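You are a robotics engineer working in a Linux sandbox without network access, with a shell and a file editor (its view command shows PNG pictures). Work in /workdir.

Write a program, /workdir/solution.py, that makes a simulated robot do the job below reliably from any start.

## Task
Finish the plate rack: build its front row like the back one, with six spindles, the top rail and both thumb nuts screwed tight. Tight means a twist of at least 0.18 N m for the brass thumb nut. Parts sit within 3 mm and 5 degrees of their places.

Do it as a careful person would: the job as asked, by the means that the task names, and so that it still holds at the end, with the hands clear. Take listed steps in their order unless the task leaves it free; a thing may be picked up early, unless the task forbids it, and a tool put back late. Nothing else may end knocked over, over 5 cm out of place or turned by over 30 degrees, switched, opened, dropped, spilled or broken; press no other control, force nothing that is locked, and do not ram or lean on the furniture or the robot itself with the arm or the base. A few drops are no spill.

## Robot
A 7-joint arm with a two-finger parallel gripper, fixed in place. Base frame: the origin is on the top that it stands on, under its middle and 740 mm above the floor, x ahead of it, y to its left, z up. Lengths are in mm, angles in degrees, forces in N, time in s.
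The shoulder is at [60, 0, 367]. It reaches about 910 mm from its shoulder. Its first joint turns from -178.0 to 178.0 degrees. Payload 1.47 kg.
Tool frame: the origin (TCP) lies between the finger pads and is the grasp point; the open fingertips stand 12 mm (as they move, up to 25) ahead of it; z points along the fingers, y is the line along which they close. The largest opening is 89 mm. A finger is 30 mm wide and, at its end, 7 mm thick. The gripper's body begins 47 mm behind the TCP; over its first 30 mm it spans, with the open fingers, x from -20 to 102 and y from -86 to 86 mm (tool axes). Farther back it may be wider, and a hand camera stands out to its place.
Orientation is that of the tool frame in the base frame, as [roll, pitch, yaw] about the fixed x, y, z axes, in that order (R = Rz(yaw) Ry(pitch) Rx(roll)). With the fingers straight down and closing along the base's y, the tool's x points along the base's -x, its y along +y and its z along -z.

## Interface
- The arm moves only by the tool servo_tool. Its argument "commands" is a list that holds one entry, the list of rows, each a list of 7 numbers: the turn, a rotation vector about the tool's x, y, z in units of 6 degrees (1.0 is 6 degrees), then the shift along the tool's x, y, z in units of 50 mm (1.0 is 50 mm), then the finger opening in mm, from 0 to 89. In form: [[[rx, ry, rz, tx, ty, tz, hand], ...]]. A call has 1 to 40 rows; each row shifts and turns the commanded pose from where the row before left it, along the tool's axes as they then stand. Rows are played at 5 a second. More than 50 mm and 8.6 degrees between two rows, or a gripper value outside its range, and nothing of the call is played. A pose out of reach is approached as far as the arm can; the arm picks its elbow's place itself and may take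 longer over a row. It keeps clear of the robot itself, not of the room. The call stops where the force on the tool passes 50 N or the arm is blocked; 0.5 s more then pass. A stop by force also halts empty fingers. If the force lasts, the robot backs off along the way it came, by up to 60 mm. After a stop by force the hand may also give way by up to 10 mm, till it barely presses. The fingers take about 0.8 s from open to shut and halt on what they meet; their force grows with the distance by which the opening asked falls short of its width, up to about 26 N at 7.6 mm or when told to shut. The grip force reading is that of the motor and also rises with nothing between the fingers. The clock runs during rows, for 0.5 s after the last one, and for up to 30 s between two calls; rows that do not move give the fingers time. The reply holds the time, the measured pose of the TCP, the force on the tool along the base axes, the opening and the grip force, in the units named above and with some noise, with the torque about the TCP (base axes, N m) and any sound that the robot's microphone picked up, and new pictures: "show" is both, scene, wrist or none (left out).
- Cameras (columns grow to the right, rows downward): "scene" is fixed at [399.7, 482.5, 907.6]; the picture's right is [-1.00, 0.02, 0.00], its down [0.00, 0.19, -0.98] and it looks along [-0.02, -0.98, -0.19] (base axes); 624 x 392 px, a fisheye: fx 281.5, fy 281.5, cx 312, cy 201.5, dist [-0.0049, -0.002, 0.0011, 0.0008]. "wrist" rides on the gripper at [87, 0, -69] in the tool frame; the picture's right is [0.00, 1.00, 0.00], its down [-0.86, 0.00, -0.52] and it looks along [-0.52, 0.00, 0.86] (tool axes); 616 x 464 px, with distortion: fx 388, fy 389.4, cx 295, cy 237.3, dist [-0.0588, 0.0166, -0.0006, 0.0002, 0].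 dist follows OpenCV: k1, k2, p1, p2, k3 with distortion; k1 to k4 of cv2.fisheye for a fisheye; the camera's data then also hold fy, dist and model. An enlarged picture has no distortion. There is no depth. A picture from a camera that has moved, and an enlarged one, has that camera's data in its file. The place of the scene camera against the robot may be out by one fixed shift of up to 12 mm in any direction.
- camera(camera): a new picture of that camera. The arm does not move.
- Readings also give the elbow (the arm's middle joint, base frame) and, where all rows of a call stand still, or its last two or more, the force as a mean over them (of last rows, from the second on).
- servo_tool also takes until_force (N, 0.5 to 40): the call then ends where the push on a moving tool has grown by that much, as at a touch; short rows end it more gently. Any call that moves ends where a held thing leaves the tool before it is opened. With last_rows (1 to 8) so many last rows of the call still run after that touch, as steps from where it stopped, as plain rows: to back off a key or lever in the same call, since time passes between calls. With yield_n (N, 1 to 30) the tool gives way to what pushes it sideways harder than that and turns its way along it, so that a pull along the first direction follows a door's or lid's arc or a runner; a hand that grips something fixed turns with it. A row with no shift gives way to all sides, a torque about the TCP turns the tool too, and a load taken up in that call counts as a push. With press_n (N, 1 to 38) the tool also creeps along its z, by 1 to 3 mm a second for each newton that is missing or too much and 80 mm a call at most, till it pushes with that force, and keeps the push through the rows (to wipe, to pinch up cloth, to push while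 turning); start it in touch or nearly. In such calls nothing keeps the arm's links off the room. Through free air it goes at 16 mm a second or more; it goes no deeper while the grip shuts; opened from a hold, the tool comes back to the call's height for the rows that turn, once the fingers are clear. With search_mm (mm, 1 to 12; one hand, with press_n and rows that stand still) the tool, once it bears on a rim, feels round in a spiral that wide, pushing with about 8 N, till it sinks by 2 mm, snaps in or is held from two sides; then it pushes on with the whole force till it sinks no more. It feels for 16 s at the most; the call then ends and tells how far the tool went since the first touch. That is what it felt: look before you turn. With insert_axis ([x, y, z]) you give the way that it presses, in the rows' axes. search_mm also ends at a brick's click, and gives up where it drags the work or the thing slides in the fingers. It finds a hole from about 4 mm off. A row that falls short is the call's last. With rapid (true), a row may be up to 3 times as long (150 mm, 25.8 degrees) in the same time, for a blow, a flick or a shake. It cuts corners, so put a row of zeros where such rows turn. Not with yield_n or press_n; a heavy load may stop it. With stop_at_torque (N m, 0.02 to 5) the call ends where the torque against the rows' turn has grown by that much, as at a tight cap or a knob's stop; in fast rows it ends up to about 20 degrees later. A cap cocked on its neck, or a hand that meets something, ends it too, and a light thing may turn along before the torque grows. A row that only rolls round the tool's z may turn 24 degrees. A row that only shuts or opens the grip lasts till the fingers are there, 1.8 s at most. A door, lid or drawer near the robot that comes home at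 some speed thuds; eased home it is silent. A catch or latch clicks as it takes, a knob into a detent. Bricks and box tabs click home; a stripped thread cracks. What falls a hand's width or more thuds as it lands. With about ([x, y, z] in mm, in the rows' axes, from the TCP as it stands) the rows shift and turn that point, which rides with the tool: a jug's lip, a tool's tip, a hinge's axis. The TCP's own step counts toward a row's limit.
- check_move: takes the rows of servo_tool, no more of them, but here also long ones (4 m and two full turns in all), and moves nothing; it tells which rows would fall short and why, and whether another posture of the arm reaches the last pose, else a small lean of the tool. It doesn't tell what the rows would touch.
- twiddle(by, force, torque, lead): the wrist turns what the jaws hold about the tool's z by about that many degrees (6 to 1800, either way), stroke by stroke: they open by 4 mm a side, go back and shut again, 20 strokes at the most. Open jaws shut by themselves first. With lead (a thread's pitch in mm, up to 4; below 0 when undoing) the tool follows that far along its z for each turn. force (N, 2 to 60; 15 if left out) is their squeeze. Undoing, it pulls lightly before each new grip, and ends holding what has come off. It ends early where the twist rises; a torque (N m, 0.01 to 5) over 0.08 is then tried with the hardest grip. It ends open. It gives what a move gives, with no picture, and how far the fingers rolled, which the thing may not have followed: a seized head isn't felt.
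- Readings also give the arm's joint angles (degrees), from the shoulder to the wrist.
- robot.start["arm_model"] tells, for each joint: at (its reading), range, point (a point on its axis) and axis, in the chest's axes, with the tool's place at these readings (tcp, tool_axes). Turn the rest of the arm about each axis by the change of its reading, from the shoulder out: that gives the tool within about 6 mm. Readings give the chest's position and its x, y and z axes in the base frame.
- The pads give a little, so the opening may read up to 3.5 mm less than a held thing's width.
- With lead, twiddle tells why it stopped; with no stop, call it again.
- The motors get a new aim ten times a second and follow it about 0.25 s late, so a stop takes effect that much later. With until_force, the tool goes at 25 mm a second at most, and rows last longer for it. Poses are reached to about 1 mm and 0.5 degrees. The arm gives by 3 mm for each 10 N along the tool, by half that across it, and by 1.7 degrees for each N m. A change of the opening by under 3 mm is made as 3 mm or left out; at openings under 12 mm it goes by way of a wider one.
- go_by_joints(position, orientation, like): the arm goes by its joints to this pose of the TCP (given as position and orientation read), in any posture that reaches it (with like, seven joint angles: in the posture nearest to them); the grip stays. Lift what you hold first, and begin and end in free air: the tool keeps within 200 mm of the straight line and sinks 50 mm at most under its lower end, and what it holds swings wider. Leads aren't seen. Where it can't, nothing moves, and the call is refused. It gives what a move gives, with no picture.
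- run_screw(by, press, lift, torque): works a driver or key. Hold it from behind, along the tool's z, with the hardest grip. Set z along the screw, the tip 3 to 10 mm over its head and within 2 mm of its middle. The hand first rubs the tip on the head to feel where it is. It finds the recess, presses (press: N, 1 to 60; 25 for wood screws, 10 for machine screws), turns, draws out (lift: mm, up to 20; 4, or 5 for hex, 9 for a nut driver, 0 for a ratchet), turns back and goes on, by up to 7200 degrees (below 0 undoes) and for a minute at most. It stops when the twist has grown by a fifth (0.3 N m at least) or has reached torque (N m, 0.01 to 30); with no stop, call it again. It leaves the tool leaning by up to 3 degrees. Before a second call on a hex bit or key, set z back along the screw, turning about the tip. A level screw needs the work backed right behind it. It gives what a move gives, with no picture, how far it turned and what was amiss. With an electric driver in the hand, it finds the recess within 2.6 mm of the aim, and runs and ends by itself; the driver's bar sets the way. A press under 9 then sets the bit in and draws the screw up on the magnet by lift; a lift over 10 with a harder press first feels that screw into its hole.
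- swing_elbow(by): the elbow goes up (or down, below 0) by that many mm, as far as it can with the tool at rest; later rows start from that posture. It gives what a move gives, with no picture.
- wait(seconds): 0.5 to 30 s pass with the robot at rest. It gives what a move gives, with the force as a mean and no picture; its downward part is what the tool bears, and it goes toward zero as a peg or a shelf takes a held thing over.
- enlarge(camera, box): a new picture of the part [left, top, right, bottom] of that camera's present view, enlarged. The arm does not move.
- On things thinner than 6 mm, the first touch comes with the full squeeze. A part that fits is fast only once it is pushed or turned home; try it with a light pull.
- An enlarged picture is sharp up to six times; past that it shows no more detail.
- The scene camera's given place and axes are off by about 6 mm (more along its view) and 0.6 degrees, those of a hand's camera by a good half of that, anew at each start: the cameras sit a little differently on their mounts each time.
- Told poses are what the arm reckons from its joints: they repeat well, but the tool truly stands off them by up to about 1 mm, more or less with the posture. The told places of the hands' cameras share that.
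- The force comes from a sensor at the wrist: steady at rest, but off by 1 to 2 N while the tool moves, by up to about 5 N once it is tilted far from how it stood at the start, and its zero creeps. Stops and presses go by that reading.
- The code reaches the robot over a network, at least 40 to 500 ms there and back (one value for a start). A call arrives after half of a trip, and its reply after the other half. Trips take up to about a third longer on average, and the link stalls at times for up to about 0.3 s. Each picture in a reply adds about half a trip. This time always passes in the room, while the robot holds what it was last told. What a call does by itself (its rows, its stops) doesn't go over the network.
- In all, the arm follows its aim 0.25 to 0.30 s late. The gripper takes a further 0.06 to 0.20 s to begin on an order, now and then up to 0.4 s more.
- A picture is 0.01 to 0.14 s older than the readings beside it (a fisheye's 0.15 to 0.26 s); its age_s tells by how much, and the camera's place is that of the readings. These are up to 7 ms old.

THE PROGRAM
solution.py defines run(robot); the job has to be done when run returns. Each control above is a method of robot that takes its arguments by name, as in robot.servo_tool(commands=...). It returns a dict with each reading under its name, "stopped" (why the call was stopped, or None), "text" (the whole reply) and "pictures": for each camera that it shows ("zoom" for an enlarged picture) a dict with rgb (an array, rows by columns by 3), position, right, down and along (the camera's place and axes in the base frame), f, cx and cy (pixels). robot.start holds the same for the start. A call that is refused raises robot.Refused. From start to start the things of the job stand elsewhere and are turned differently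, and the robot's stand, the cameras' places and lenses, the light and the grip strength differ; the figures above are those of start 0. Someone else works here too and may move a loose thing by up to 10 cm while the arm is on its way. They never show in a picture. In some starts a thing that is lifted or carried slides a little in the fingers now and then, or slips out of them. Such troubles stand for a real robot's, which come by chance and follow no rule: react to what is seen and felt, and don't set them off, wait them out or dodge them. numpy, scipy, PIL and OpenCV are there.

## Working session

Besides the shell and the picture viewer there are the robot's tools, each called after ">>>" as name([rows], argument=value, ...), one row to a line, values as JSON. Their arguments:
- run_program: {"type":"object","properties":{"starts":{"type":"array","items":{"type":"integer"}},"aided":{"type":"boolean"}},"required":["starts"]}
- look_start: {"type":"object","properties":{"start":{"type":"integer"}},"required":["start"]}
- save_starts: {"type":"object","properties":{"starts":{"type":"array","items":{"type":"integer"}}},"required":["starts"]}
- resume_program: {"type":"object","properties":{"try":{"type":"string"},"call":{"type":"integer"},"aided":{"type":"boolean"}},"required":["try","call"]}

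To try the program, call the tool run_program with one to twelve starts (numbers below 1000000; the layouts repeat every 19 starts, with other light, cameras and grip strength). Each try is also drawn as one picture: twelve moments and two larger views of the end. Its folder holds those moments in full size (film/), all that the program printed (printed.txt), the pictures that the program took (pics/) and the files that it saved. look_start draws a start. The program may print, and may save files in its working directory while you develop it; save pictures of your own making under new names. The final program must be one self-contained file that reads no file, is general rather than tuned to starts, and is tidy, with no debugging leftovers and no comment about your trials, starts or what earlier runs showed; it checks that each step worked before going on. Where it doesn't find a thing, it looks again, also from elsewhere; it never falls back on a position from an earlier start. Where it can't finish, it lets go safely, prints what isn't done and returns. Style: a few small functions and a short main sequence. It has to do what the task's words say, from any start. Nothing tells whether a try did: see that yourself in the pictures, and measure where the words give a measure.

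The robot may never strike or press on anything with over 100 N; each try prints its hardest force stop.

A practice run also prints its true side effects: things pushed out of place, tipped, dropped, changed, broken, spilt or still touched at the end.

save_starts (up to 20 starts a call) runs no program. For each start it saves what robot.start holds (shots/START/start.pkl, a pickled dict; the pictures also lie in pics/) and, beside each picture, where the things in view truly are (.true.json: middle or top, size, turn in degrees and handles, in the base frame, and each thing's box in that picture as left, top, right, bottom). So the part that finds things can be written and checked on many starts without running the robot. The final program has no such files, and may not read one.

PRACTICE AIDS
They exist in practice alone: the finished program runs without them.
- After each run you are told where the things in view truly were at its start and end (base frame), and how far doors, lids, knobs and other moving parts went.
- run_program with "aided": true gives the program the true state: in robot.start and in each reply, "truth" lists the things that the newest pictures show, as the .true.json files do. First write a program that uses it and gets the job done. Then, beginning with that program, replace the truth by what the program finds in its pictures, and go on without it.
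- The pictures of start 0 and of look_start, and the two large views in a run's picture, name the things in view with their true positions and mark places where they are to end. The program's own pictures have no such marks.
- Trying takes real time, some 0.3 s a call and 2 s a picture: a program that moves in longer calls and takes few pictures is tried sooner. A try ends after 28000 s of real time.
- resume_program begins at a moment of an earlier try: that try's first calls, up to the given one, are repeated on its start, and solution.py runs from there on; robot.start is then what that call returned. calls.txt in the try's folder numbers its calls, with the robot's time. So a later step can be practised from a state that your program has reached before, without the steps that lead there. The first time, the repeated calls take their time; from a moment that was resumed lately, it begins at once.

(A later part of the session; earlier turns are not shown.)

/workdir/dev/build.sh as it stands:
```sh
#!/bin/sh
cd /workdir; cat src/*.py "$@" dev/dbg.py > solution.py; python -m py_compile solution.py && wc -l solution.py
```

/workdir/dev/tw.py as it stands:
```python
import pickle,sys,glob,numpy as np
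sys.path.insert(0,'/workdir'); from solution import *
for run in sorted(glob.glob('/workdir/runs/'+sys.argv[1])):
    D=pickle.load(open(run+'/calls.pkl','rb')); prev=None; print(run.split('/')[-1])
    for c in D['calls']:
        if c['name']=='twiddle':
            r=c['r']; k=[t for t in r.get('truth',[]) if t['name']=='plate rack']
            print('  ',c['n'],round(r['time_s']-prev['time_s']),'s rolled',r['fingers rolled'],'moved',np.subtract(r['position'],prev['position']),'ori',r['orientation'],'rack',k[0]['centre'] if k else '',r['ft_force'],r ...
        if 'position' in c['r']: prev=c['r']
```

```bash
cd /workdir; cat src/g_handling.py src/h_recovery.py src/i_job.py
```

```text
# ---------------------------------------------------------------- taking and placing

SHIFTS = [pose(p) for p in grid(*[np.arange(-9, 10, 1.5)] * 2).reshape(-1, 3)]
PROBES = [(0, 0), (0, 0), (1.2, 0), (-1.2, 0), (0, 0), (0, 1), (0, -1), (2.4, 0), (-2.4, 0), (0, 0), (4, 0), (-4, 0)]


def rise(arm, kit):
    arm.move(*column(kit, arm.aim))


def between_pads(held, kind):
    """The pose that a part takes as the pads centre it and square it up."""
    pinched = np.array([0, 0, kind.size[2] - 9])
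    squared = pose(apply(held, pinched) * (1, 0, 1), np.degrees(np.cross(held[:3, 1], (0, np.sign(held[1, 1]), 0))))
    return squared @ pose(-held[:3, 3]) @ held @ pose(-pinched)


def close_on(arm, kind, part, grasp, extra=0.0):
    """Comes straight down to a grasp, or up to extra beyond it until the fingertips touch, and grips."""
    arm.place(raised(grasp, min(kind.hover - 15, arm.aim[2, 3] - grasp[2, 3])))
    if arm.feel_down(arm.tool[2, 3] - grasp[2, 3] + extra, 5 if extra else 8, 2 if extra else 5):
        log('touched', arm.tool[2, 3] - grasp[2, 3])
        if arm.tool[2, 3] > grasp[2, 3] + 3:
            raise Trouble(f"the fingers met something on their way to the {kind.name}")
        arm.move(raised(arm.aim, 0.5))
    arm.grip(0)
    if abs(arm.reading["opening"] - kind.size[1]) > 3.5:
        raise Trouble(f"the fingers missed the {kind.name}")
    arm.load, arm.origin, arm.slid = kind, part, False
    arm.held = between_pads(inverse(arm.tool) @ part, kind)


def take(arm, kit, kind, part, goal):
    """Measures a loose part from close by and grips it."""
    kit.forget(part)
    kit.suspect = part
    grasp = choose_grasp(arm, kit, kind, part, goal)
    if grasp is None:
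        raise Trouble(f"the {kind.name} is out of reach")
    part = part @ upright((0, 0, 0), angle_about(part[:3, 2], part[:3, 1], -grasp[:3, 1]))
    hover = raised(grasp, kind.hover)
    arm.move(overhead(kit, hover))
    arm.level_elbow()
    arm.move(hover)
    seen, support = refit([arm.look()], kind.outline, part, part @ SHIFTS, (2, 2, 0.3, 0.2, 0.2, 1))
    log('hover', kind.name, round(support, 2), (inverse(part) @ seen)[:3, 3])
    if support < 0.4:
        raise Trouble(f"the {kind.name} is not where it was")
    close_on(arm, kind, seen, seen @ inverse(part) @ grasp)


def see_gap(arm):
    return arm.zoom(apply(arm.tool, (3, 0, 0)), 75)


def see_length(arm):
    return arm.zoom(apply(arm.tool, UP * 115), 180)


def watch_spindle(arm):
    """A view of the finger gap; the held spindle is measured anew if it seems to have slid."""
    gap, before = see_gap(arm), arm.part
    changed = np.corrcoef(top_pattern(gap, before), arm.pattern)[0, 1] < 0.55
    slid = follow_top(gap, before) if changed else before
    if slid is not before:
        views = [gap, see_length(arm)]
        fits = [fit_outline(views, Spindle.outline, T, IN_HAND, 1.2) for T in (before, slid)] + [follow_tip(views, slid)]
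        best = np.argmax([share + bonus for (_, share), bonus in zip(fits, (0.07, 0.05, 0))])
        log('SLID', best, (inverse(before) @ slid)[:3, 3], np.round([f[1] * 100 for f in fits]), (inverse(before) @ fits[best][0])[:3, 3], truth_off(Spindle, fits[best][0]))
        if best:
            arm.held, arm.slid = inverse(arm.tool) @ fits[best][0], True
    arm.pattern = top_pattern(gap, arm.part)
    return gap


def feel_spindle(arm, kit):
    """Touches the base with the held spindle to learn how far it stands out, and looks for both its ends."""
    surface = kit.rack[2, 3] + BASE_TOP
    if arm.feel_down(arm.tool[2, 3] - surface - SPINDLE_LENGTH + 26, 4, 1.3):
        log('felt', round(surface - arm.part[2, 3], 1))
        arm.held = inverse(arm.tool) @ raised(arm.part, surface - arm.part[2, 3])
    arm.lift(surface + 14)
    views, moves = [see_gap(arm), see_length(arm)], slides(np.arange(-16, 16, 0.4), [0], [0])
    guess = arm.part @ moves[np.argmax(top_support(views[0], arm.part, moves))]
    fits = [fit_outline(views, Spindle.outline, arm.part, IN_HAND, 1.2), follow_tip(views, guess), follow_tip(views, arm.part)]
    seen = max(fits, key=lambda fit: fit[1])[0]
    log('felt spindle', np.round([f[1] * 100 for f in fits]), (inverse(arm.part) @ guess)[0, 3].round(1), (inverse(arm.part) @ seen)[:3, 3], truth_off(Spindle, seen))
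    arm.held, arm.pattern, arm.slid = inverse(arm.tool) @ seen, top_pattern(views[0], seen), False


def measure_spindle(arm, kit, doubtful):
    """Measures the held spindle; by touch as well if it has slid, is in doubt or is not seen clearly."""
    gap = watch_spindle(arm)
    views = [gap, arm.zoom(arm.part[:3, 3], 70)]
    seen, share = fit_outline(views, Spindle.outline, arm.part, IN_HAND, 2.0)
    log('held spindle', round(share, 2), end_support(views[1], seen[None], 0), (inverse(arm.part) @ seen)[:3, 3], truth_off(Spindle, seen))
    if doubtful or arm.slid or share < 0.5 or end_support(views[1], seen[None], 0) < 0.12:
        return feel_spindle(arm, kit)
    arm.held, arm.pattern = inverse(arm.tool) @ seen, top_pattern(gap, seen)


def measure_held(arm, kit, doubtful):
    """Measures the part in the fingers. Its height there is taken as known unless it has slid."""
    kind, guess = arm.load, arm.part
    if kind is Spindle:
        return measure_spindle(arm, kit, doubtful)
    views = [arm.zoom(apply(guess, UP * 10), 75) if kind is Nut else arm.look()]
    seen, share = refit(views, kind.outline, guess, arm.tool @ kind.slides @ arm.held, IN_HAND)
    if distance(seen, guess) < 3:
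        seen, share = fit_outline(views, kind.outline, guess, np.multiply(IN_HAND, (1, 1, 0.02, 1, 1, 1)))
    log('held', kind.name, round(share, 2), (inverse(guess) @ seen)[:3, 3], turn_of(inverse(guess) @ seen), truth_off(kind, seen))
    if share > 0.45:
        arm.held = inverse(arm.tool) @ seen


def measure_socket(arm, goal):
    """The goal, moved to where the camera shows its hole or stud."""
    if arm.load is Rail:
        return goal
    view = arm.zoom(apply(goal, UP * arm.load.sink), 50)
    seen, share = refit([view], arm.load.socket, goal, goal @ SHIFTS, (3, 3, 0.01, 0.01, 0.01, 0.01))
    log('socket', round(share, 2), (inverse(goal) @ seen)[:3, 3])
    return seen if share > 0.6 else goal


def lower_into(arm, goal, sink):
    """Lowers the held part straight onto its goal; tells whether it went all the way."""
    arm.place(arm.bringing(raised(goal, sink + 4)), arm.held[:3, 3])
    short = sink + 4
    for force in arm.load.pushes:
        met = arm.feel_down(short + 6, force, 1.3)
        short = arm.part[2, 3] - goal[2, 3]
        log('lowered', arm.load.name, met, round(short, 1), arm.reading['ft_force'])
        if not 3 < short < sink - 1:
            break
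    return met and abs(short) < 3.5


def confirm(arm, kind, goal):
    """Backs off from a part that it has let go, and checks that it sits in its place."""
    arm.move(*[within_reach(raised(arm.aim, share * kind.hover)) for share in (0.5, 1)])
    top = UP * kind.size[2]
    view = arm.look() if kind is Rail else arm.zoom(apply(goal, top), 60)
    seen, share = refit([view], kind.outline, goal, goal @ SHIFTS, (2, 2, 0.3, 0.2, 0.2, 1))
    log('confirm', kind.name, round(share, 2), apply(seen, top) - apply(goal, top), truth_off(kind, seen))
    if share < 0.35 or np.linalg.norm(apply(seen, top) - apply(goal, top)) > 3.5:
        raise Trouble(f"the {kind.name} does not sit in its place")
    return seen


def seat(arm, kit, goal):
    """Brings the held part into its place from a pose nearby, feeling round it if it meets a rim."""
    kind = arm.load
    for attempt, probe in enumerate(PROBES):
        before = arm.held
        measure_held(arm, kit, attempt % 3 == 1)
        if distance(before, arm.held) < 5:
            goal = measure_socket(arm, goal)
            if lower_into(arm, goal @ pose((*probe, 0)), kind.sink):
                arm.release()
                return confirm(arm, kind, goal)
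        waiting = stand_off(kit, kind, goal)
        arm.lift(waiting[2, 3])
        arm.move(arm.bringing(waiting), step=12)
    raise Trouble(f"the {kind.name} does not go into its place")


def carry_spindle(arm, kit, place):
    """Carries a spindle to its hole, watching it on the way; returns its goal there."""
    arm.pattern = top_pattern(see_gap(arm), arm.part)
    for _ in range(8):
        goal = choose_put(arm, kit, place)
        waiting = stand_off(kit, Spindle, goal)
        arm.lift(waiting[2, 3])
        way, held = arm.path(spindle_route(arm, kit, arm.bringing(waiting)), 12), arm.held
        while way:
            watch_spindle(arm)
            if distance(held, arm.held) > 5:
                break
            count = 1 + sum(distance(T @ held, arm.aim @ held) < 35 for T in way[:12])
            arm.move(*way[:count], step=15)
            way = way[count:]
        else:
            return goal
    raise Trouble("the spindle keeps sliding")


# ---------------------------------------------------------------- getting a lost part back

def ring(arm, kit, point, size=None):
    """Views of a point from up to four sides: whole pictures, or enlarged ones that are size mm wide."""
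    arm.opening, views = 89, []
    for side in ((0, 15), (-90, -25), (0, -25), (90, -25)):
        tool = overhead(kit, viewpoint(arm, point, 340 if size else 400, *side))
        if arm.can_reach([tool]):
            arm.move(tool)
            arm.level_elbow()
            views.append(arm.zoom(point, size) if size else arm.look())
    return views


def search(arm, kit, kind):
    """Looks for a part that is not accounted for: first where it was last, then all over the kit."""
    known, tried = [middle_of(kind, T) for T in kit.known(kind)], []
    places = [kit.suspect] + [kit.board @ pose((x, y, 0)) for y in (-50, -230, 110) for x in (-220, 220, 0)]
    for place in places:
        frame = upright((*place[:2, 3], kit.rack[2, 3]), 0)
        views = ring(arm, kit, apply(frame, UP * 40))
        guesses = spot_fallen(views, frame, kind, kit.boxes()) if len(views) > 1 else []
        log('search', kind.name, apply(inverse(kit.rack), frame[:3, 3]).round(), len(views), [apply(inverse(kit.rack), g[:3, 3]).round().tolist() for g in guesses[:4]])
        for _ in range(2):
            guesses = [T for T in guesses if all(distance(T, other) > 20 for other in known + tried)]
            views = ring(arm, kit, guesses[0][:3, 3], max(kind.size) + 70) if guesses else []
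            if len(views) > 1:
                part, share = fit_fallen(views, kind, guesses[0])
                if share > 0.47 and crowding(middle_of(kind, part)[None, :3, 3], 0, 2, kit.boxes()) == 0:
                    return part
                tried.append(guesses[0])
    raise Trouble(f"the {kind.name} was not found")


def set_down(arm, kit, rest):
    """Carries the held part over the kit to a resting place, feels it in and lets go."""
    kit.suspect = rest
    arm.move(*transfer(kit, arm.load, arm.aim, arm.bringing(rest)), step=20)
    for probe in PROBES[1:]:
        if lower_into(arm, rest @ pose((*probe, 0)), HOLDER_TOP):
            break
    arm.release()
    rise(arm, kit)


def set_right(arm, kit, kind, part):
    """Picks a fallen part up and sets it down more upright."""
    arm.grip(kind.size[1] + (4 if kind is Rail else 11))
    frame, grasp, rest = choose_regrasp(arm, kit, kind, part)
    arm.move(*column(kit, grasp)[::-1], raised(grasp, 25))
    close_on(arm, kind, frame, grasp, 1.5)
    set_down(arm, kit, rest)


def recover(arm, kit, kind, goal):
    """Finds a missing part and, if need be, regrasps it until it can be taken to its goal."""
    for _ in range(5):
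        kit.fallen = [entry for entry in kit.fallen if entry[0] is not kind]
        part = kit.suspect = search(arm, kit, kind)
        if elevation(part[:3, 2]) > (55 if kind is Rail else 84) and choose_grasp(arm, kit, kind, part, goal) is not None:
            return part
        try:
            set_right(arm, kit, kind, part)
        except Trouble:
            kit.fallen.append((kind, part))
            raise
    raise Trouble(f"the {kind.name} does not stay upright")


def let_go(arm, kit):
    """Frees the hand after a trouble: what it holds goes back to where it came from."""
    if arm.opening == 0:
        kit.suspect = arm.tool
    try:
        if arm.load:
            set_down(arm, kit, arm.origin)
    except Trouble as trouble:
        print(f"While putting a part back, {trouble}.")
    if arm.opening == 0:
        arm.release()
    rise(arm, kit)


# ---------------------------------------------------------------- the job

def next_part(arm, kit, kind, goal, near):
    """The part to take next: a missing one if there is any, else the loose one nearest to a pose."""
    if len(kit.known(kind)) < 2 * kind.count and (kit.retries < 2 or not kit.parts(kind)):
        return recover(arm, kit, kind, goal)
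    return min(kit.parts(kind), key=lambda T: distance(T, near))


def fit_spindle(arm, kit, x):
    place = pose((x, FRONT, HOLE_FLOOR))
    part = next_part(arm, kit, Spindle, kit.rack @ place, kit.rack @ pose((np.sign(x) * 500, -10, 0)))
    take(arm, kit, Spindle, part, kit.rack @ place)
    seat(arm, kit, carry_spindle(arm, kit, kit.rack @ place))
    kit.fitted.append((Spindle, place))


def put_on_top(arm, kit, kind, place):
    """Takes the rail or a nut up and over the rack and seats it."""
    recheck_rack(arm, kit)
    goal = kit.rack @ place
    take(arm, kit, kind, next_part(arm, kit, kind, goal, goal), goal)
    goal = choose_put(arm, kit, goal)
    arm.lift(arm.part[2, 3] + kind.hover)
    arm.move(overhead(kit, arm.aim), arm.bringing(stand_off(kit, kind, goal)), step=25)
    seen = seat(arm, kit, goal)
    kit.fitted.append((kind, pose(apply(inverse(kit.rack), seen[:3, 3]))))


def screw_down(arm, kit):
    """Screws the nut that was put on last down until it is tight."""
    nut = kit.rack @ kit.fitted[-1][1]
    tools = turned(pointing_down(apply(nut, UP * (FINGERTIP + 8)), 0), Nut.symmetry)
    tool = tools[np.argmin(awkwardness(tools, kit, Nut.opening) + (posture(tools)[2][2] / 60) ** 2)]
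    arm.opening = Nut.opening
    arm.move(raised(tool, 30))
    arm.place(raised(tool, -4))
    for _ in range(8):
        stopped, rolled = arm.screw()
        kit.wound[len(kit.fitted)] = kit.wound.get(len(kit.fitted), 0) + rolled
        if stopped:
            break
    if "rose to the torque" not in (stopped or ""):
        raise Trouble("the thumb nut does not get tight")
    if kit.wound[len(kit.fitted)] < 0.8 * 360 * (STUD_TIP - NUT_LEAD_IN - RAIL_TOP) / THREAD_PITCH:
        raise Trouble("the thumb nut jams before it is down")


def persist(arm, kit, step, *details):
    """Does a step and lifts the hand clear; after a trouble it frees the hand and tries again."""
    for kit.retries in range(ATTEMPTS):
        try:
            if kit.retries:
                recheck_rack(arm, kit)
            step(arm, kit, *details)
            return rise(arm, kit)
        except Trouble as trouble:
            print(f"Trouble: {trouble}.")
            log('TROUBLE', trouble, apply(inverse(kit.rack), arm.tool[:3, 3]).round(), odd_things())
            let_go(arm, kit)
    raise Trouble(f"{ATTEMPTS} attempts failed")


def run(robot):
    steps = [("finding the parts", take_stock)]
    steps += [(f"spindle {k + 1}", fit_spindle, ROW[k]) for k in (2, 1, 0, 3, 4, 5)]
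    steps += [("the top rail", put_on_top, Rail, pose((0, FRONT, RAIL_TOP - RAIL_HEIGHT)))]
    for side, x in (("first", -POST), ("second", POST)):
        steps += [(f"putting on the {side} nut", put_on_top, Nut, pose((x, FRONT, STUD_TIP - NUT_LEAD_IN))),
                  (f"tightening the {side} nut", screw_down)]
    arm = Arm(robot)
    try:
        kit = locate_rack(arm)
        while steps:
            persist(arm, kit, *steps[0][1:])
            steps.pop(0)
        recheck_rack(arm, kit)
        print("The front row is built and both thumb nuts are tight.")
    except (Trouble, robot.Refused) as trouble:
        print(f"Stopped, because {trouble}. Not done: {', '.join(step[0] for step in steps)}.")
```

```bash
cd /workdir; cat src/b_vision.py | head -300
```

```text
# ---------------------------------------------------------------- pictures

class View:
    """A picture of the hand camera, with the camera's corrected pose."""

    def __init__(self, picture, told, correction, opening=np.inf):
        self.rgb = picture["rgb"].astype(np.float32)
        self.light = np.log(self.rgb @ np.float32([0.5, 0.4, 0.1]) + 12)
        self.tint = np.log(cv2.GaussianBlur(self.rgb, (0, 0), 0.7) + 12)
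        self.smooth = cv2.GaussianBlur(self.tint, (0, 0), 0.7)
        self.focal = np.array([picture["f"], picture.get("fy", picture["f"])])
        self.centre = np.array([picture["cx"], picture["cy"]])
        self.dist = np.array(picture.get("dist", np.zeros(5)), float)
        self.told, self.opening = told, opening
        self.pose = told @ correction

    @property
    def eye(self):
        return self.pose[:3, 3]

    def project(self, points):
        local = (np.asarray(points, float) - self.eye) @ self.pose[:3, :3]
        x, y = np.moveaxis(np.clip(local[..., :2] / np.maximum(local[..., 2:], 1e-3), -2, 2), -1, 0)
        k1, k2, p1, p2, k3 = self.dist
        r2 = x * x + y * y
        gain = 1 + r2 * (k1 + r2 * (k2 + r2 * k3))
        bent = np.stack([x * gain + 2 * p1 * x * y + p2 * (r2 + 2 * x * x),
                         y * gain + 2 * p2 * x * y + p1 * (r2 + 2 * y * y)], -1)
        return bent * self.focal + self.centre

    def rays(self, pixels):
        bent = (np.reshape(pixels, (-1, 1, 2)) - self.centre) / self.focal
        flat = cv2.undistortPoints(bent, np.eye(3), self.dist).reshape(-1, 2)
        return np.column_stack([flat, np.ones(len(flat))]) @ self.pose[:3, :3].T

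    def at_height(self, pixels, z):
        rays = self.rays(pixels)
        return self.eye + rays * ((z - self.eye[2]) / np.minimum(rays[:, 2:], -0.01))

    def scale(self, points):
        """Pixels for each mm at these points."""
        return self.focal[0] / np.maximum((points - self.eye) @ self.pose[:3, 2], 1.0)

    def contains(self, pixels):
        """Whether pixels lie in the picture and clear of the fingers."""
        x, y = np.moveaxis((pixels - self.centre) / self.focal, -1, 0)
        inside = np.all((pixels > 2) & (pixels < np.array(self.light.shape[::-1]) - 3), -1)
        beside = abs(x) - self.opening / 250
        return inside & ((y < 0.1) | (beside < 0) | (beside > 0.05 + 0.8 * y))

    def sample(self, layer, points):
        return read(layer, self.project(points))


def read(layer, pixels):
    """The values of an image at a two-dimensional array of pixels."""
    return cv2.remap(layer, pixels.astype(np.float32), None, cv2.INTER_LINEAR,
                     borderMode=cv2.BORDER_REPLICATE)


def grid(xs, ys, z=0.0):
    x, y = np.meshgrid(xs, ys)
    return np.stack([x, y, np.full(x.shape, float(z))], -1)


def peaks(score, spacing, floor):
    """The indices of the local maxima of an array, best first."""
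    found = np.argwhere((score == ndimage.maximum_filter(score, spacing)) & (score > floor))
    return found[np.argsort(-score[tuple(found.T)])]


def stand_out(layer, inside, around):
    """How much higher a layer is under one mask than under another, at each place."""
    return cv2.filter2D(layer, -1, np.float32(inside / inside.sum() - around / around.sum()))


# ---------------------------------------------------------------- round marks: holes and dowel ends

def blobs(view, sign):
    """Pixels and radii of the dark (sign -1) or light (sign 1) round spots in a picture."""
    sigmas = 2 * 1.3 ** np.arange(8)
    roundness = []
    for sigma in sigmas:
        smooth = cv2.GaussianBlur(-sign * view.light, (0, 0), sigma)
        xx, yy, xy = (cv2.Sobel(smooth, -1, *order) / 4 for order in ((2, 0), (0, 2), (1, 1)))
        roundness.append(sigma ** 2 * ((xx + yy) / 2 - np.hypot((xx - yy) / 2, xy)))
    found = peaks(np.array(roundness), (5, 7, 7), 0.05)[:120]
    return found[:, :0:-1].astype(float), 1.41 * sigmas[found[:, 0]]


def level_rows(view, pixels, radii):
    """The two ends of every level row of six spots that has the spindles' spacing and size."""
    rays = view.rays(pixels)
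    drop = np.maximum(-rays[:, 2], 0.05)
    spots, sizes = rays[:, :2] / drop[:, None], radii / view.focal[0] / drop
    a, b = np.triu_indices(len(spots), 1)
    depth = np.ptp(ROW) / np.maximum(np.linalg.norm(spots[a] - spots[b], axis=1), 1e-6)
    between = spots[a, None] + np.linspace(0.2, 0.8, 4)[:, None] * (spots[b] - spots[a])[:, None]
    misses = cKDTree(spots).query(between)[0] * depth[:, None]
    good = (((misses < 3).sum(1) >= 3) & (depth > 90) & (depth < 900)
            & (abs(sizes[a] * depth - 6.5) < 3.5) & (abs(sizes[b] * depth - 6.5) < 3.5))
    return [[view.eye + d * np.append(spots[k], -1) for k in (i, j)]
            for i, j, d in zip(a[good], b[good], depth[good])]


def spot_rack(view):
    """The likeliest pose of the rack in a picture, and how many of its twelve marks agree."""
    kinds = [(marks, *blobs(view, sign)) for marks, sign in ((HOLES, -1), (DOWELS, 1))]
    kinds = [kind for kind in kinds if len(kind[1]) >= 5]

    def agreement(rack):
        total = 0.0
        for marks, pixels, _ in kinds:
            marks = apply(rack, marks)
            misses = cKDTree(view.at_height(pixels, marks[0, 2])).query(marks)[0]
            total += np.maximum(0, 1 - (misses / 12) ** 2).sum()
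        return total

    guesses = [upright((a + b) / 2, heading(b - a) + flip) @ pose(-marks.mean(0))
               for marks, pixels, radii in kinds
               for a, b in level_rows(view, pixels, radii) for flip in (0, 180)]
    return max(((g, agreement(g)) for g in guesses), key=lambda g: g[1], default=(None, 0.0))


def find_disc(view, near, size, sign, reach):
    """The middle of a level dark or light disc of radius size within reach of a point, or None."""
    step = 0.5
    span = np.arange(-int((reach + 1.6 * size) / step), int((reach + 1.6 * size) / step) + 1) * step
    patch = grid(span, span)
    away = np.linalg.norm(patch, axis=-1)
    score = stand_out(sign * view.sample(view.light, near + patch), away < 0.9 * size,
                      (away > 1.1 * size) & (away < 1.45 * size))
    middle = near + patch.reshape(-1, 3)[np.argmax(np.where(away <= reach, score, -9))]
    spokes, radii = circle(1.0, count=40)[0], np.linspace(0.55, 1.45, 37) * size
    terms = np.column_stack([spokes[:, :2], np.ones(len(spokes))])
    for _ in range(2):
        profiles = sign * view.sample(view.light, middle + spokes[:, None] * radii[:, None])
        fall = -ndimage.gaussian_filter1d(profiles, 2, order=1, mode="nearest")
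        steepest = np.maximum(fall - 0.6 * fall.max(1, keepdims=True), 1e-9)
        rim, weight = steepest @ radii / steepest.sum(1), np.ones(len(spokes))
        for _ in range(5):
            dx, dy, found_size = np.linalg.lstsq(terms * weight[:, None], rim * weight, rcond=None)[0]
            error = rim - terms @ (dx, dy, found_size)
            weight = 1 / np.hypot(1, error / 0.25)
        middle = middle + (dx, dy, 0)
    clear = (abs(error) < 0.7) & (profiles[:, :8].mean(1) - profiles[:, -8:].mean(1) > 0.2)
    whole = view.contains(view.project(middle + size * spokes)).all()
    return middle if whole and clear.mean() > 0.8 and abs(found_size / size - 1) < 0.2 else None


def sighting(view, rack):
    """A view, the rack's marks that it shows near their places, and their pixels."""
    pairs = [(mark, find_disc(view, apply(rack, mark), size, sign, 8))
             for marks, size, sign in ((HOLES, 6.0, -1), (DOWELS, 5.4, 1)) for mark in marks]
    pairs = np.reshape([pair for pair in pairs if pair[1] is not None], (-1, 2, 3))
    return view, pairs[:, 0], view.project(pairs[:, 1])


def calibrate(sightings, correction, rack, freedom):
    """The camera's correction and the rack's pose that fit the sightings best, and the misfit.

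    freedom is how far the camera and the rack's height may be off."""
    def unpack(x):
        return correction @ pose(x[:3], x[3:6]), rack @ upright((*x[7:9], x[6]), x[9])

    def misfit(x):
        correction, placed = unpack(x)
        errors = [x[:7] * (1, 1, 1, 1, 1, 1, 0.1) / freedom]
        for view, marks, pixels in sightings:
            view.pose = view.told @ correction
            points = apply(placed, marks)
            errors.append(((view.project(points) - pixels) / view.scale(points)[:, None]).ravel())
        return np.concatenate(errors)

    best = least_squares(misfit, np.zeros(10), loss="soft_l1", f_scale=0.3)
    return *unpack(best.x), np.median(abs(best.fun[7:]))


# ---------------------------------------------------------------- outlines of the parts
# An outline is a pair of arrays in the part's frame: points, and the directions along it there.

def circle(size, centre=(0, 0, 0), count=24, towards=0.0, arc=360.0):
    angles = np.radians(towards + arc * ((np.arange(count) + 0.5) / count - 0.5))
    spokes = np.column_stack([np.cos(angles), np.sin(angles), np.zeros(count)])
    return centre + size * spokes, np.cross(UP, spokes)


def line(start, end, count):
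    return np.linspace(start, end, count), np.tile(unit(np.subtract(end, start, dtype=float)), (count, 1))


def joined(*outlines):
    return tuple(np.concatenate(arrays) for arrays in zip(*outlines))


def rectangle(length, width, z, counts):
    corners = np.array([(x * length / 2, y * width / 2, z) for x, y in ((-1, -1), (1, -1), (1, 1), (-1, 1))])
    return joined(*(line(a + 2 * unit(b - a), b - 2 * unit(b - a), count)
                    for a, b, count in zip(corners, np.roll(corners, -1, 0), 2 * counts)))


def flanks(eye, size, low, high, count):
    """The two edges of an upright cylinder as they are seen from eye."""
    side = size * unit(np.cross(UP, eye))
    return joined(*(line(s * side + UP * low, s * side + UP * high, count) for s in (-1, 1)))


def across(view, poses, outline):
    """The pixels of an outline at each of the poses, and steps of one mm across it there."""
    points = in_world(poses, outline[0])
    pixels = view.project(points)
    tangent = unit(view.project(in_world(poses, outline[0] + 0.1 * outline[1])) - pixels)
    return pixels, tangent[..., ::-1] * (1, -1) * view.scale(points)[..., None]


def edge_support(view, poses, outline, width):
    """For each pose, from 0 to 1: how clearly the picture has edges along the outline, within width."""
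    support = []
    for batch in np.array_split(poses, len(poses) // 4000 + 1):
        pixels, steps = across(view, batch, outline)
        over, along = (np.linalg.norm(read(view.smooth, pixels + step) - read(view.smooth, pixels - step), axis=-1)
                       for step in (width * steps, width * steps[..., ::-1] * (1, -1)))
        support.append(np.mean(np.maximum(over - along, 0) / (over + 0.08) * view.contains(pixels), -1))
    return np.concatenate(support)


def nearest_edges(view, T, outline, reach):
    """For each point of an outline: the pixel of the clearest edge nearby, the way across, a weight."""
    (pixels,), (steps,) = across(view, T[None], outline)
    offsets = np.linspace(-1.5 * reach, 1.5 * reach, 61)
    profiles = read(view.rgb, pixels[:, None] + steps[:, None] * offsets[:, None])
    blur = max(2.0, 0.6 / (view.scale(apply(T, outline[0].mean(0))) * (offsets[1] - offsets[0])))
    slope = np.linalg.norm(ndimage.gaussian_filter1d(profiles, blur, 1, order=1, mode="nearest"), axis=-1)
    best = np.argmax(slope * np.exp(-0.5 * (offsets / reach) ** 2), 1)[:, None]
    height = np.take_along_axis(slope, best, 1)
    crest = np.maximum(slope - 0.7 * height, 1e-9) * (abs(np.arange(61) - best) <= 2 * blur)
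    contrast = 2.5 * blur * height[:, 0] / (2 * profiles.mean((1, 2)) + 40)
    weight = contrast ** 2 / (contrast ** 2 + 0.06 ** 2) * view.contains(pixels)
    found = pixels + steps * (crest @ offsets / crest.sum(1))[:, None]
    return found, steps / (np.sum(steps ** 2, 1, keepdims=True) + 1e-9), weight


def fit_outline(views, shape, guess, freedom, reach=1.5):
    """The pose near guess at which shape(eye) lies on the pictures' edges, and the share that does.

    freedom tells how far the part may be off along and about each of its own axes."""
    outlines = [shape(apply(inverse(guess), view.eye)) for view in views]
    x = np.zeros(6)

    def placed(x):
        return guess @ pose(*(x * freedom).reshape(2, 3))

    def gaps(x, edges):
        return np.concatenate([np.sum((view.project(apply(placed(x), outline[0])) - found) * way, 1)
                               for view, outline, (found, way, _) in zip(views, outlines, edges)])

    for within in (reach, 0.6 * reach, 0.4 * reach):
        edges = [nearest_edges(view, placed(x), outline, within) for view, outline in zip(views, outlines)]
        weight = np.concatenate([edge[2] for edge in edges])
        for _ in range(4):
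            gap = gaps(x, edges)
            slopes = np.column_stack([(gaps(x + d, edges) - gap) / 0.01 for d in 0.01 * np.eye(6)])
            trust = weight / (1 + (gap / (0.3 * within)) ** 2) / 0.4 ** 2
            x = x - np.linalg.solve(slopes.T * trust @ slopes + np.eye(6), slopes.T * trust @ gap + x)
    seen = sum(view.contains(view.project(apply(placed(x), o[0]))).sum() for view, o in zip(views, outlines))
    return placed(x), np.sum(weight * (abs(gaps(x, edges)) < 0.3 * reach)) / max(seen, 20)


def refit(views, shape, guess, others, freedom, reach=2.0):
    """As fit_outline, but where that fits poorly it also tries the likeliest of some other poses."""
    best, share = fit_outline(views, shape, guess, freedom, reach)
    if share > 0.75:
        return best, share
    support = sum(edge_support(view, others, shape(apply(inverse(guess), view.eye)), 1.0) for view in views)
    ends, fits = in_world(others, shape(UP)[0][::10]), [(best, share, 0.12)]
    for _ in range(6):
        k = np.argmax(support)
        fits.append((*fit_outline(views, shape, others[k], freedom, reach), 0.0))
        support[abs(ends - ends[k]).max((1, 2)) < 5] = 0
    return max(fits, key=lambda fit: fit[1] + fit[2])[:2]
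```

```bash
cd /workdir; cat src/c_parts.py; cat dev/exp_torque.py dev/resume.py dev/dbg.py
```

```text
# ---------------------------------------------------------------- the kinds of part
# Each has its frame in the middle of its underside. masks(|x|, |y|) are the part and its
# surroundings seen from above, hue is what sets it off, grips are poses of the tool on it,
# sink is how far it goes down into its place, and pushes are the forces tried there.
# A fallen one is tried in each of its tumbles, and is pinched at one of its waists.

IN_HAND = (1.5, 1, 1.5, 0.4, 1, 0.2)


def slides(xs, zs, turns):
    """The ways in which a part may have moved between the pads, in the tool's frame."""
    return np.reshape(np.array([pose((x, 0, z)) for x in xs for z in zs])[:, None]
                      @ [pose(turn=(0, turn, 0)) for turn in turns], (-1, 4, 4))


def pinch(x, low, lean, roll=0):
    """A tool pose on a part, with the lowest corner of the fingertips at the height low."""
    corner = 15 * abs(np.sin(np.radians(lean))) + 26 * abs(np.sin(np.radians(roll)))
    return (pose((x, 0, 9), (roll, 0, 0)) @ pointing_down(UP * (low + corner - 9), 0, lean)
            @ pose((0, 0, -FINGERTIP)))


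class Holder:
    size, hue, contrast, turns = (36.3, 36.3, HOLDER_TOP), (0.5, 0, 0.5), 0.4, (0,)

    @staticmethod
    def masks(x, y):
        return (np.maximum(x, y) < 15) & (np.hypot(x, y) > 9), abs(np.maximum(x, y) - 24) < 4

    @staticmethod
    def outline(eye):
        return rectangle(*Holder.size, [7, 7])


class Spindle:
    name, size, opening, hover = "spindle", (12.0, 12.0, SPINDLE_LENGTH), 30.0, 66.0
    sink = BASE_TOP - HOLE_FLOOR
    grips = [pointing_down(UP * SPINDLE_LENGTH, 0, lean) @ pose((max(lean, 0) / 4 - 4, 0, 16))
             for lean in (0, 12, -12, 24, -24)]
    symmetry, stand_off = range(0, 360, 15), (0, 14, 32)
    put_turns = [side + turn for side in (-90, 90) for turn in (-30, 30, -45, 45)]
    count, pushes, waists = 6, (5, 12), [UP * z for z in (160, 140, 115, 86)]
    tumbles = slides((0, -5, 5), (0, -7, 7), (0, -3, 3))

    @staticmethod
    def socket(eye):
        return circle(6.2, UP * (Spindle.sink - 0.5), 32)

    @staticmethod
    def end(eye, z=SPINDLE_LENGTH):
        """The edges of a chamfered end that can be seen from eye."""
        outward = 1 if z else -1
        facing = (eye[2] - z) * outward / (np.hypot(*eye[:2]) + 1)
        arc = 2 * np.degrees(np.arccos(np.clip(-0.64 * facing, -1, 1)))
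        face = circle(4.4, (0, 0, z), 20, heading(eye), 360 if facing > 0.15 else arc)
        shoulder = circle(6.0, (0, 0, z - 2.5 * outward), 16, heading(eye), max(arc, 160))
        return joined(face, shoulder) if arc > 60 else shoulder

    @staticmethod
    def outline(eye):
        return joined(flanks(eye, 6.0, 4, SPINDLE_LENGTH - 4, 20), Spindle.end(eye), Spindle.end(eye, 0))


class Rail:
    name, size, opening, hover = "top rail", (330.0, 28.0, RAIL_HEIGHT), 35.0, 80.0
    count, pushes, sink = 1, (5, 12, 20), STUD_TIP - RAIL_TOP + RAIL_HEIGHT
    hue, contrast, turns = (1, -2, 1), 0.08, range(-90, 90, 3)
    grips = [pinch(x, low, lean, side * roll) for x in (0, -42, 42) for lean in (0, 12, -12, 24, -24, 36)
             for low, roll in ((-7, 0), (2, 0), (-3, 5), (3, 8.5), (-7, 16), (1.5, 16))
             for side in ((1, -1) if roll else (1,))]
    symmetry = put_turns = (0, 180)
    stand_off, waists = (0, 0, 53), [(x, 0, 13) for x in range(-150, 151, 50)]
    tumbles = [pose(UP * z, (roll, pitch, 0)) for z in (0, -9) for roll in (0, -25, 25) for pitch in (0, -4, 4)]
    slides = slides(range(-20, 21, 2), range(-2, 21, 2), range(-20, 21, 1))

    @staticmethod
    def masks(x, y):
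        return (x < 163) & (y < 12), (x < 180) & (y < 25) & ((x > 167) | (y > 17))

    @staticmethod
    def outline(eye):
        edges = [rectangle(*Rail.size, [34, 6])]
        for top in grid(ROW, 0, RAIL_HEIGHT)[0]:
            slope = elevation(eye - top)
            edges += [circle(8.4, top, 12)] * int(slope > 20)
            edges += [circle(6.4, top - 2 * UP, 12, heading(top - eye), 360 if slope > 55 else 170)] * int(slope > 30)
        return joined(*edges)


class Nut:
    name, size, opening, hover, sink = "thumb nut", (25.0, 25.0, NUT_HEIGHT), 42.0, 60.0, NUT_LEAD_IN
    hue, contrast, turns = (0, 1, -1), 0.33, (0,)
    grips = [pinch(0, 2, lean) for lean in (0, 12, -12, 24, -24, 33)]
    symmetry = put_turns = range(0, 360, 15)
    stand_off = (-13, 0, 29)
    count, pushes, waists = 2, (5, 12), [UP * 10.5]
    tumbles = [upright((0, 0, 0), yaw) @ pose(turn=(0, tilt, 0))
               for tilt, step in ((0, 360), (38, 45), (90, 30), (140, 45), (180, 360)) for yaw in range(0, 360, step)]
    slides = slides(np.arange(-12, 13, 1.5), np.arange(-3, 14, 1.5), range(-30, 31, 6))

    @staticmethod
    def masks(x, y):
        return abs(np.hypot(x, y) - 8) < 4, abs(np.hypot(x, y) - 18) < 4

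    @staticmethod
    def socket(eye):
        return joined(circle(2.1, UP * NUT_LEAD_IN, 16), flanks(eye, 2.9, -4, NUT_LEAD_IN - 1.5, 8))

    @staticmethod
    def outline(eye):
        slope = elevation(eye - UP * 10)
        face, far, near = (NUT_HEIGHT, 15.2, 5.2) if slope > 0 else (0, 5.8, 15.8)
        edges = [(circle(12.5, UP * far, 16, heading(-eye), 180), True),
                 (circle(12.4, UP * (near if np.hypot(*eye[:2]) > 12 else far), 10, heading(eye), 120), True),
                 (circle(3.3, UP * face, 16), abs(slope) > 18),
                 (circle(7.5, UP * 0, 10, heading(eye), 150), slope < 18),
                 (flanks(eye, 12.5, 7, 14, 4), abs(slope) < 18)]
        return joined(*(edge for edge, seen in edges if seen))


# ---------------------------------------------------------------- finding parts that lie level

MAP = grid(*[np.arange(-270, 271, 1.5)] * 2)


def top_view(views, frame, hue):
    """A map of a hue on a level plane; the median of the views hides what stands higher."""
    pixels = [view.project(apply(frame, MAP)) for view in views]
    maps = np.ma.array([read(view.tint @ np.float32(hue), p) for view, p in zip(views, pixels)],
                       mask=[~view.contains(p) for view, p in zip(views, pixels)])
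    merged = np.ma.median(maps, 0)
    return np.float32(merged.filled(np.ma.median(merged)))


def spots(views, frame, kind):
    """Rough poses, and their contrasts, of things of a kind's hue and size on the plane of a frame."""
    layer, scores = top_view(views, raised(frame, kind.size[2]), kind.hue), []
    for turn in kind.turns:
        inside, around = kind.masks(*np.moveaxis(abs(apply(upright((0, 0, 0), -turn), MAP)), -1, 0)[:2])
        window = ndimage.find_objects(np.uint8(around))[0]
        scores.append(stand_out(layer, inside[window], around[window]))
    return [(frame @ upright(MAP[i, j], kind.turns[k]), scores[k][i, j])
            for k, i, j in peaks(np.array(scores), (99, 15, 15), kind.contrast)[:12]]


def find_level(views, frame, kind):
    """The poses of the things of a kind that stand on the plane of a frame, clearest first."""
    fits = [(*fit_outline(views, kind.outline, T, (3, 3, 0.2, 0.1, 0.1, 3), 3), contrast)
            for T, contrast in spots(views, frame, kind)]
    log('level', kind.__name__, [(round(float(s), 2), round(float(c), 2)) for _, s, c in fits[:5]])
    return [T for T, support, contrast in sorted(fits, key=lambda fit: -fit[1] * fit[2]) if support > 0.5]


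# ---------------------------------------------------------------- finding a spindle in the fingers

def swung(spindle, angles):
    """Poses of a spindle that has swung about its top."""
    top = pose(UP * SPINDLE_LENGTH)
    return spindle @ top @ [pose(turn=(0, angle, 0)) for angle in angles] @ inverse(top)


def end_support(view, poses, z):
    """For each pose: how well it shows a spindle's end at z, with plain maple leading up to it."""
    eye = apply(inverse(poses[len(poses) // 2]), view.eye)
    side = 6 * unit(eye * (1, 1, 0)) + UP * abs(z - np.arange(4.0, 60 if z else 20))[:, None]
    colours, face = (view.sample(view.tint, in_world(poses, points)) for points in (side, UP[None] * z))
    warmth = np.clip(np.min(colours[:, :16, 0] - colours[:, :16, 2], 1) / 0.15, 0, 1)
    plain = 1 / (1 + (np.max(abs(np.diff(colours[..., 0])), 1) / 0.25) ** 2)
    step = np.linalg.norm(face[:, 0] - colours[:, 0], axis=-1)
    return edge_support(view, poses, Spindle.end(eye, z), 0.45) * warmth * plain * (step / (step + 0.1) if z else 1)


def top_pattern(view, spindle):
    """The edges round a held spindle's top, to tell by whether it has moved since another picture."""
    top, patch = apply(spindle, UP * SPINDLE_LENGTH), grid(np.arange(-4, 4, 0.25), np.arange(-9, 5, 0.25))
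    light = read(view.light, view.project(top) + view.scale(top) * patch[..., :2])
    slope = ndimage.gaussian_filter(light, (1.5, 2), order=(1, 0), mode="nearest").ravel()
    return np.sqrt(abs(slope - np.median(slope)))


def top_support(view, spindle, moves):
    return np.max([end_support(view, spindle @ moves @ inverse(spindle) @ T, SPINDLE_LENGTH)
                   for T in swung(spindle, (0, -10, 10, -20, 20))], 0)


def follow_top(view, spindle):
    """The spindle, slid along itself to where the picture shows its top."""
    moves = slides(range(-6, 7, 2), -np.arange(-4, 46, 0.4), [0])
    rows = view.project(in_world(spindle @ moves, UP[None] * SPINDLE_LENGTH))[:, 0, 1]
    top, aside = apply(spindle, UP * SPINDLE_LENGTH), abs(moves[:, 0, 3])
    unmoved = abs(rows - view.project(top)[1]) < 1.5 * view.scale(top)
    best = np.argmax(top_support(view, spindle, moves) * (1 - aside / 30) * np.where(unmoved, 1.3, 1))
    return spindle if unmoved[best] else spindle @ moves[np.argmin(abs(rows - rows[best]) + 99 * aside)]


def follow_tip(views, spindle):
    """The spindle, swung to where the last picture shows its tip, and how well that fits."""
    poses, view = swung(spindle, np.arange(-35, 35, 0.15)), views[-1]
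    eye = apply(inverse(spindle), view.eye)
    before, beyond = (edge_support(view, poses, flanks(eye, 6, *span, 6), 0.8) for span in ((3, 30), (-30, -6)))
    support = end_support(view, poses, 0) * (before - beyond / 2)
    fits = [(*fit_outline(views, Spindle.outline, poses[k], IN_HAND, 1.2), support[k])
            for k, in peaks(support, 15, 0)[:4]]
    return max(fits, key=lambda fit: fit[1] + fit[2], default=(spindle, 0.0))[:2]


# ---------------------------------------------------------------- finding parts that have fallen

def strips(view):
    """Pairs of straight edges side by side: the plane midway between, and where a spindle would show so."""
    ends = cv2.createLineSegmentDetector().detect(cv2.normalize(view.light, None, 0, 255, cv2.NORM_MINMAX, cv2.CV_8U))[0]
    ends = np.reshape([] if ends is None else ends, (-1, 2, 2))
    ends = ends[(np.linalg.norm(ends[:, 1] - ends[:, 0], axis=1) > 22) & view.contains(ends).any(1)]
    rays = unit(view.rays(ends)).reshape(-1, 2, 3)
    normals, lengths = unit(np.cross(rays[:, 0], rays[:, 1])), np.linalg.norm(rays[:, 0] - rays[:, 1], axis=1)
    short, long = np.nonzero(lengths[:, None] < lengths)
    middles = unit(rays.sum(1))
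    widths, level = dot(middles[short], normals[long]), dot(normals[short], normals[long])
    good = ((abs(abs(widths[:, 0]) - 0.04) < 0.02) & (abs(level[:, 0]) > 0.99)
            & (np.linalg.norm(middles[short] - middles[long], axis=1) < lengths[long] / 2 + 0.03))
    places = view.eye + 12 / abs(widths + 1e-9) * (middles[short] - widths / 2 * normals[long])
    return unit(normals[long] + level * normals[short])[good], places[good]


def rods(views):
    """A point and the direction of each rod that is as thick as a spindle in two views."""
    found = []
    for (a, (normals, places)), (b, (others, there)) in combinations([(v, strips(v)) for v in views], 2):
        stretch = dot(others, b.eye - a.eye) / (others @ (places - a.eye).T)
        points, ways = a.eye + stretch[..., None] * (places - a.eye), np.cross(others[:, None], normals)
        good = ((abs(stretch - 1) < 0.2) & (np.linalg.norm(ways, axis=-1) > 0.15)
                & (np.linalg.norm(np.cross(points - there[:, None], unit(ways)), axis=-1) < 80)
                & (np.linalg.norm(points - there[:, None], axis=-1) < 150))
        found += zip(points[good], unit(ways[good]))
    return found


def spot_spindles(views, boxes):
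    """The middles of what may be spindles, lying in any way outside the known boxes, and their scores."""
    guesses, window = [], np.r_[-np.ones(9), np.ones(86), -np.ones(9)] / 86
    for point, way in rods(views):
        if crowding(point[None], 0, 3, boxes) > 0:
            continue
        poses = along(point, way * np.sign(way[2] + 1e-9)) @ slides([0], range(-190, 191, 2), [0])
        edges = [flanks(apply(inverse(poses[0]), view.eye), 6, 0, 1, 1) for view in views]
        sides = [np.min([edge_support(view, poses, (points[[k]], ways[[k]]), 1.2) for k in (0, 1)], 0)
                 for view, (points, ways) in zip(views, edges)]
        score = np.convolve(np.sort(sides, 0)[-3:].mean(0), window, "valid")
        guesses.append((poses[np.argmax(score) + 9], score.max()))
    found = []
    for guess, score in sorted(guesses, key=lambda guess: -guess[1])[:20]:
        spindle, share = fit_outline(views, Spindle.outline, guess, (3, 3, 5, 2, 2, 0.01), 2.5)
        found += [(middle_of(Spindle, spindle), share * score)] if share * score > 0.15 else []
    return found


def spot_fallen(views, frame, kind, boxes):
    """The middles of what may be parts of a kind round a frame on the mat, likeliest first."""
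    if kind is Spindle:
        found = spot_spindles(views, boxes)
    else:
        found = [(raised(T, kind.size[2]), contrast) for z in (-5, 2, 9, 17, 25, 33, 186, 196)
                 for T, contrast in spots(views, raised(frame, z - kind.size[2]), kind)]
    return [T for T, _ in sorted(found, key=lambda spot: -spot[1])]


def middle_of(kind, part):
    return part @ pose(UP * kind.size[2] / 2)


def fit_fallen(views, kind, middle):
    """The pose in which a part fits the views best near a guess at its middle, and the share that fits."""
    def settle(middle, turns):
        part = middle @ pose(-UP * kind.size[2] / 2)
        for reach in (4.0, 1.5):
            part, share = fit_outline(views, kind.outline, part, (4, 4, 4, turns, turns, 3 * (kind is Rail) + 0.01), reach)
        return part, share

    for _ in range(2):
        part, share = max((settle(middle @ T, 12 if kind is Nut else 3) for T in kind.tumbles), key=lambda fit: fit[1])
        middle = middle_of(kind, part)
    level = settle(pose(middle[:3, 3], (0, 0, heading(middle[:3, 0]))) @ pose(turn=(180 * (middle[2, 2] < 0), 0, 0)), 0.01)
    log('fallen', kind.name, round(share, 2), round(level[1], 2), 'tilt', round(90 - elevation(part[:3, 2]), 1), truth_off(kind, part))
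    return level if level[1] > share - 0.05 and abs(part[2, 2]) > 0.98 else (part, share)




def nut_yaw(arm):
    t = min((t for t in STATE['truth'] if 'thumb' in t['name']), key=lambda t: np.linalg.norm(t['centre'] - arm.tool[:3, 3]))
    return t['yaw']


def mean_twist(arm):
    v = [arm.robot.wait(seconds=0.5)['ft_torque'][2] for _ in range(8)]
    return np.mean(v), np.std(v)


def curve(arm, start, steps, limit):
    arm.place(pointing_down((*start[:2, 3], arm.tool[2, 3]), bearing(start[:3, 3]) + 30))
    zero = mean_twist(arm); arm.grip(0); out = []; y0 = nut_yaw(arm); t0 = yaw_of(arm.tool)
    for _ in range(steps):
        arm.play([arm.aim @ pose(turn=(0, 0, 1.5)), arm.aim @ pose(turn=(0, 0, 3))])
        m, s = mean_twist(arm)
        out.append(f"{wrapped(t0 - yaw_of(arm.tool)):.0f}:{wrapped(y0 - nut_yaw(arm)):.0f}:{m - zero[0]:.2f}~{s:.2f}")
        if wrapped(y0 - nut_yaw(arm)) >= limit: break
    log('CURVE', np.round(zero, 3).tolist(), *out)
    arm.grip(34)


def torque_trial(arm, torques):
    arm.look()
    start = arm.tool
    for torque, steps, limit in torques:
        globals()['TIGHT_TORQUE'] = torque
        for _ in range(3):
            before = nut_yaw(arm)
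            stopped, rolled = arm.screw()
            log('T', torque, stopped, rolled, arm.reading['strokes'], before, nut_yaw(arm))
            if stopped: break
        curve(arm, start, steps, limit)
"""usage: resume.py run call 'statements' -> builds a solution.py that goes on from that call"""
import sys,pickle,base64,subprocess,glob
run=glob.glob('/workdir/runs/'+sys.argv[1])[0]; D=pickle.load(open(run+'/calls.pkl','rb')); n=int(sys.argv[2])
c=[c for c in D['calls'] if c['n']==n][0]
blob=base64.b64encode(pickle.dumps((c.get('kit') or D['kit'],D['correction'],D['mount']))).decode()
body=''.join('    '+l+'\n' for l in sys.argv[3].split('\n'))
open('/workdir/dev/_resume.py','w').write(f'\n\ndef run(robot):\n    arm, kit = restore(robot, "{blob}")\n{body}')
subprocess.run(['/workdir/dev/build.sh',*sys.argv[4:],'dev/_resume.py']); print(run,c['who'],c['name'])


# ================================================================ development wrapper
import pickle, traceback
np.set_printoptions(precision=1, suppress=True, linewidth=200)
LOG, CALLS, STATE = [], [], {'truth': [], 'n': 0, 't': 0}
NAMES = {'spindle': 'maple spindle', 'top rail': 'walnut top rail', 'thumb nut': 'brass thumb nut'}


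def log(*a):
    LOG.append(f"[{STATE['n']} {STATE['t']:.0f}s] " + ' '.join(str(x) for x in a))


def truth_off(kind, T):
    c = apply(T, (0, 0, kind.size[2] / 2))
    ts = [t for t in STATE['truth'] if t['name'] == NAMES[kind.name]]
    if not ts: return ''
    t = min(ts, key=lambda t: np.linalg.norm(t['centre'] - c))
    return f"true-seen {t['centre'] - c} tilt {t['tilt']}"


def snapshot():
    def plain(v):
        if isinstance(v, type): return '@' + v.__name__
        if isinstance(v, (list, tuple)): return type(v)(plain(x) for x in v)
        if isinstance(v, dict): return {plain(a): plain(b) for a, b in v.items()}
        return v
    return plain(vars(STATE['kit'])) if 'kit' in STATE else None


def restore(robot, blob):
    import base64
    def live(v):
        if isinstance(v, str) and v[:1] == '@': return globals()[v[1:]]
        if isinstance(v, (list, tuple)): return type(v)(live(x) for x in v)
        if isinstance(v, dict): return {live(a): live(b) for a, b in v.items()}
        return v
    state, correction, mount = pickle.loads(base64.b64decode(blob))
    arm = Arm(robot); arm.correction = correction; arm.mount = mount
    arm.opening = 0 if arm.reading['finger_force'] > 8 else arm.reading['opening']
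    kit = Kit(state['rack']); vars(kit).update(live(state))
    return arm, kit


class Spy:
    def __init__(s, robot):
        s.robot, s.start, s.Refused = robot, robot.start, robot.Refused
        if 'wrist' not in s.start.get('pictures', {}):
            s.start = dict(robot.wait(seconds=0.5), pictures=robot.camera(camera='wrist')['pictures'])
        s.note('start', {}, s.start)

    def note(s, name, k, r):
        if r.get('truth'):
            STATE['truth'] = r['truth']
        STATE['t'] = r.get('time_s', STATE['t'])
        import sys
        f, who = sys._getframe(2), []
        while f and f.f_code.co_name != 'run':
            who.append(f.f_code.co_name); f = f.f_back
        CALLS.append(dict(n=STATE['n'], name=name, who=who, args={a: b for a, b in k.items() if a != 'commands'},
                          r={a: b for a, b in r.items() if a != 'pictures'}, kit=snapshot(),
                          pics={c: {a: b for a, b in p.items() if a != 'rgb'} for c, p in r.get('pictures', {}).items()}))
        odd = {a: str(b)[:150] for a, b in r.items() if a == 'heard' or ('out of reach' in a and name != 'swing_elbow') or 'rolled' in a or 'went since' in a}
        if odd or (r.get('stopped') and ('until_force' not in k or 'left' in r['stopped'])) or name == 'twiddle':
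            log('  !', name, who[:3], (r.get('stopped') or '')[:90], odd, r.get('position'), r.get('opening'), r.get('joint angles') if 'reach' in str(odd) else '')

    def __getattr__(s, name):
        def call(**k):
            r = getattr(s.robot, name)(**k)
            STATE['n'] += 1
            s.note(name, k, r)
            return r
        return call


_run, _Arm, _Kit = run, Arm, Kit


class Arm(_Arm):
    def __init__(s, robot):
        super().__init__(robot); STATE['arm'] = s


class Kit(_Kit):
    def __init__(s, rack):
        super().__init__(rack); STATE['kit'] = s


def odd_things():
    R = inverse(STATE['kit'].rack)
    return [(t['name'].split()[-1], apply(R, t['centre']).round().tolist(), round(wrapped(t['yaw'] + heading(R[:3, 0]))), t['tilt']) for t in STATE['truth'] if t['name'] in NAMES.values()
            and (t['tilt'] > 2 or 'spindle' not in t['name'] or min(abs(abs(apply(R, t['centre'])[0]) - 240), abs(apply(R, t['centre'])[1] + 60)) > 8)]


def run(robot):
    spy = Spy(robot)
    try:
        _run(spy)
    except Exception as e:
        log('EXC', traceback.format_exc()[-500:])
        print(LOG[-1].strip().split('\n')[-1][:150])
    open('log.txt', 'w').write('\n'.join(LOG) + '\n')
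    pickle.dump(dict(calls=CALLS, correction=STATE['arm'].correction, mount=STATE['arm'].mount, extra=STATE.get('extra')), open('calls.pkl', 'wb'))
    print('end', STATE['n'], STATE['t'])
```

```bash
cd /workdir; export OMP_NUM_THREADS=1; python dev/resume.py '035_start129' 324 'torque_trial(arm, [(0.1,15,30),(0.2,8,3),(0.27,8,3)])' dev/exp_torque.py; python dev/tw.py '035_start129' | tail -20
```

```text
1692 solution.py
/workdir/runs/035_start129 ['screw', 'screw_down', 'persist'] twiddle
035_start129
   291 63 s rolled 1070.0 moved [ 0.3 -0.6 -3.8] ori [179.2, -0.7, -170.5] rack [585.0, 88.0, 231.0] [-0.2, -0.1, -0.3] [10.5, 74.2, 157.7] 
   292 60 s rolled 900.0 moved [-0.1 -0.3 -3.1] ori [179.0, -0.3, -171.1] rack [585.0, 87.0, 231.0] [0.1, 0.4, -0.2] [10.8, 73.2, 158.0] 
   293 33 s rolled 183.0 moved [ 0.1  0.3 -1. ] ori [-179.7, 1.3, -14.8] rack [585.0, 87.0, 231.0] [-0.1, 0.3, 0.0] [1.9, 73.4, 7.4] the twist at the wrist rose to the torqu
   323 62 s rolled 1050.0 moved [-0.1 -0.3 -2.2] ori [179.1, -0.3, -135.1] rack [585.0, 87.0, 231.0] [0.0, 0.2, -0.1] [9.6, 81.2, 151.5] 
   324 60 s rolled 910.0 moved [ 0.4  0.4 -4.2] ori [179.4, 0.0, -145.6] rack [585.0, 87.0, 231.0] [0.0, -0.1, 0.1] [11.6, 79.9, 161.0] 
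   325 33 s rolled 207.0 moved [-0.6 -0.5 -1.7] ori [-179.7, 0.0, 55.6] rack [585.0, 87.0, 231.0] [0.0, 0.1, 0.0] [-7.7, 79.2, -30.5] the twist at the wrist rose to the torqu
```

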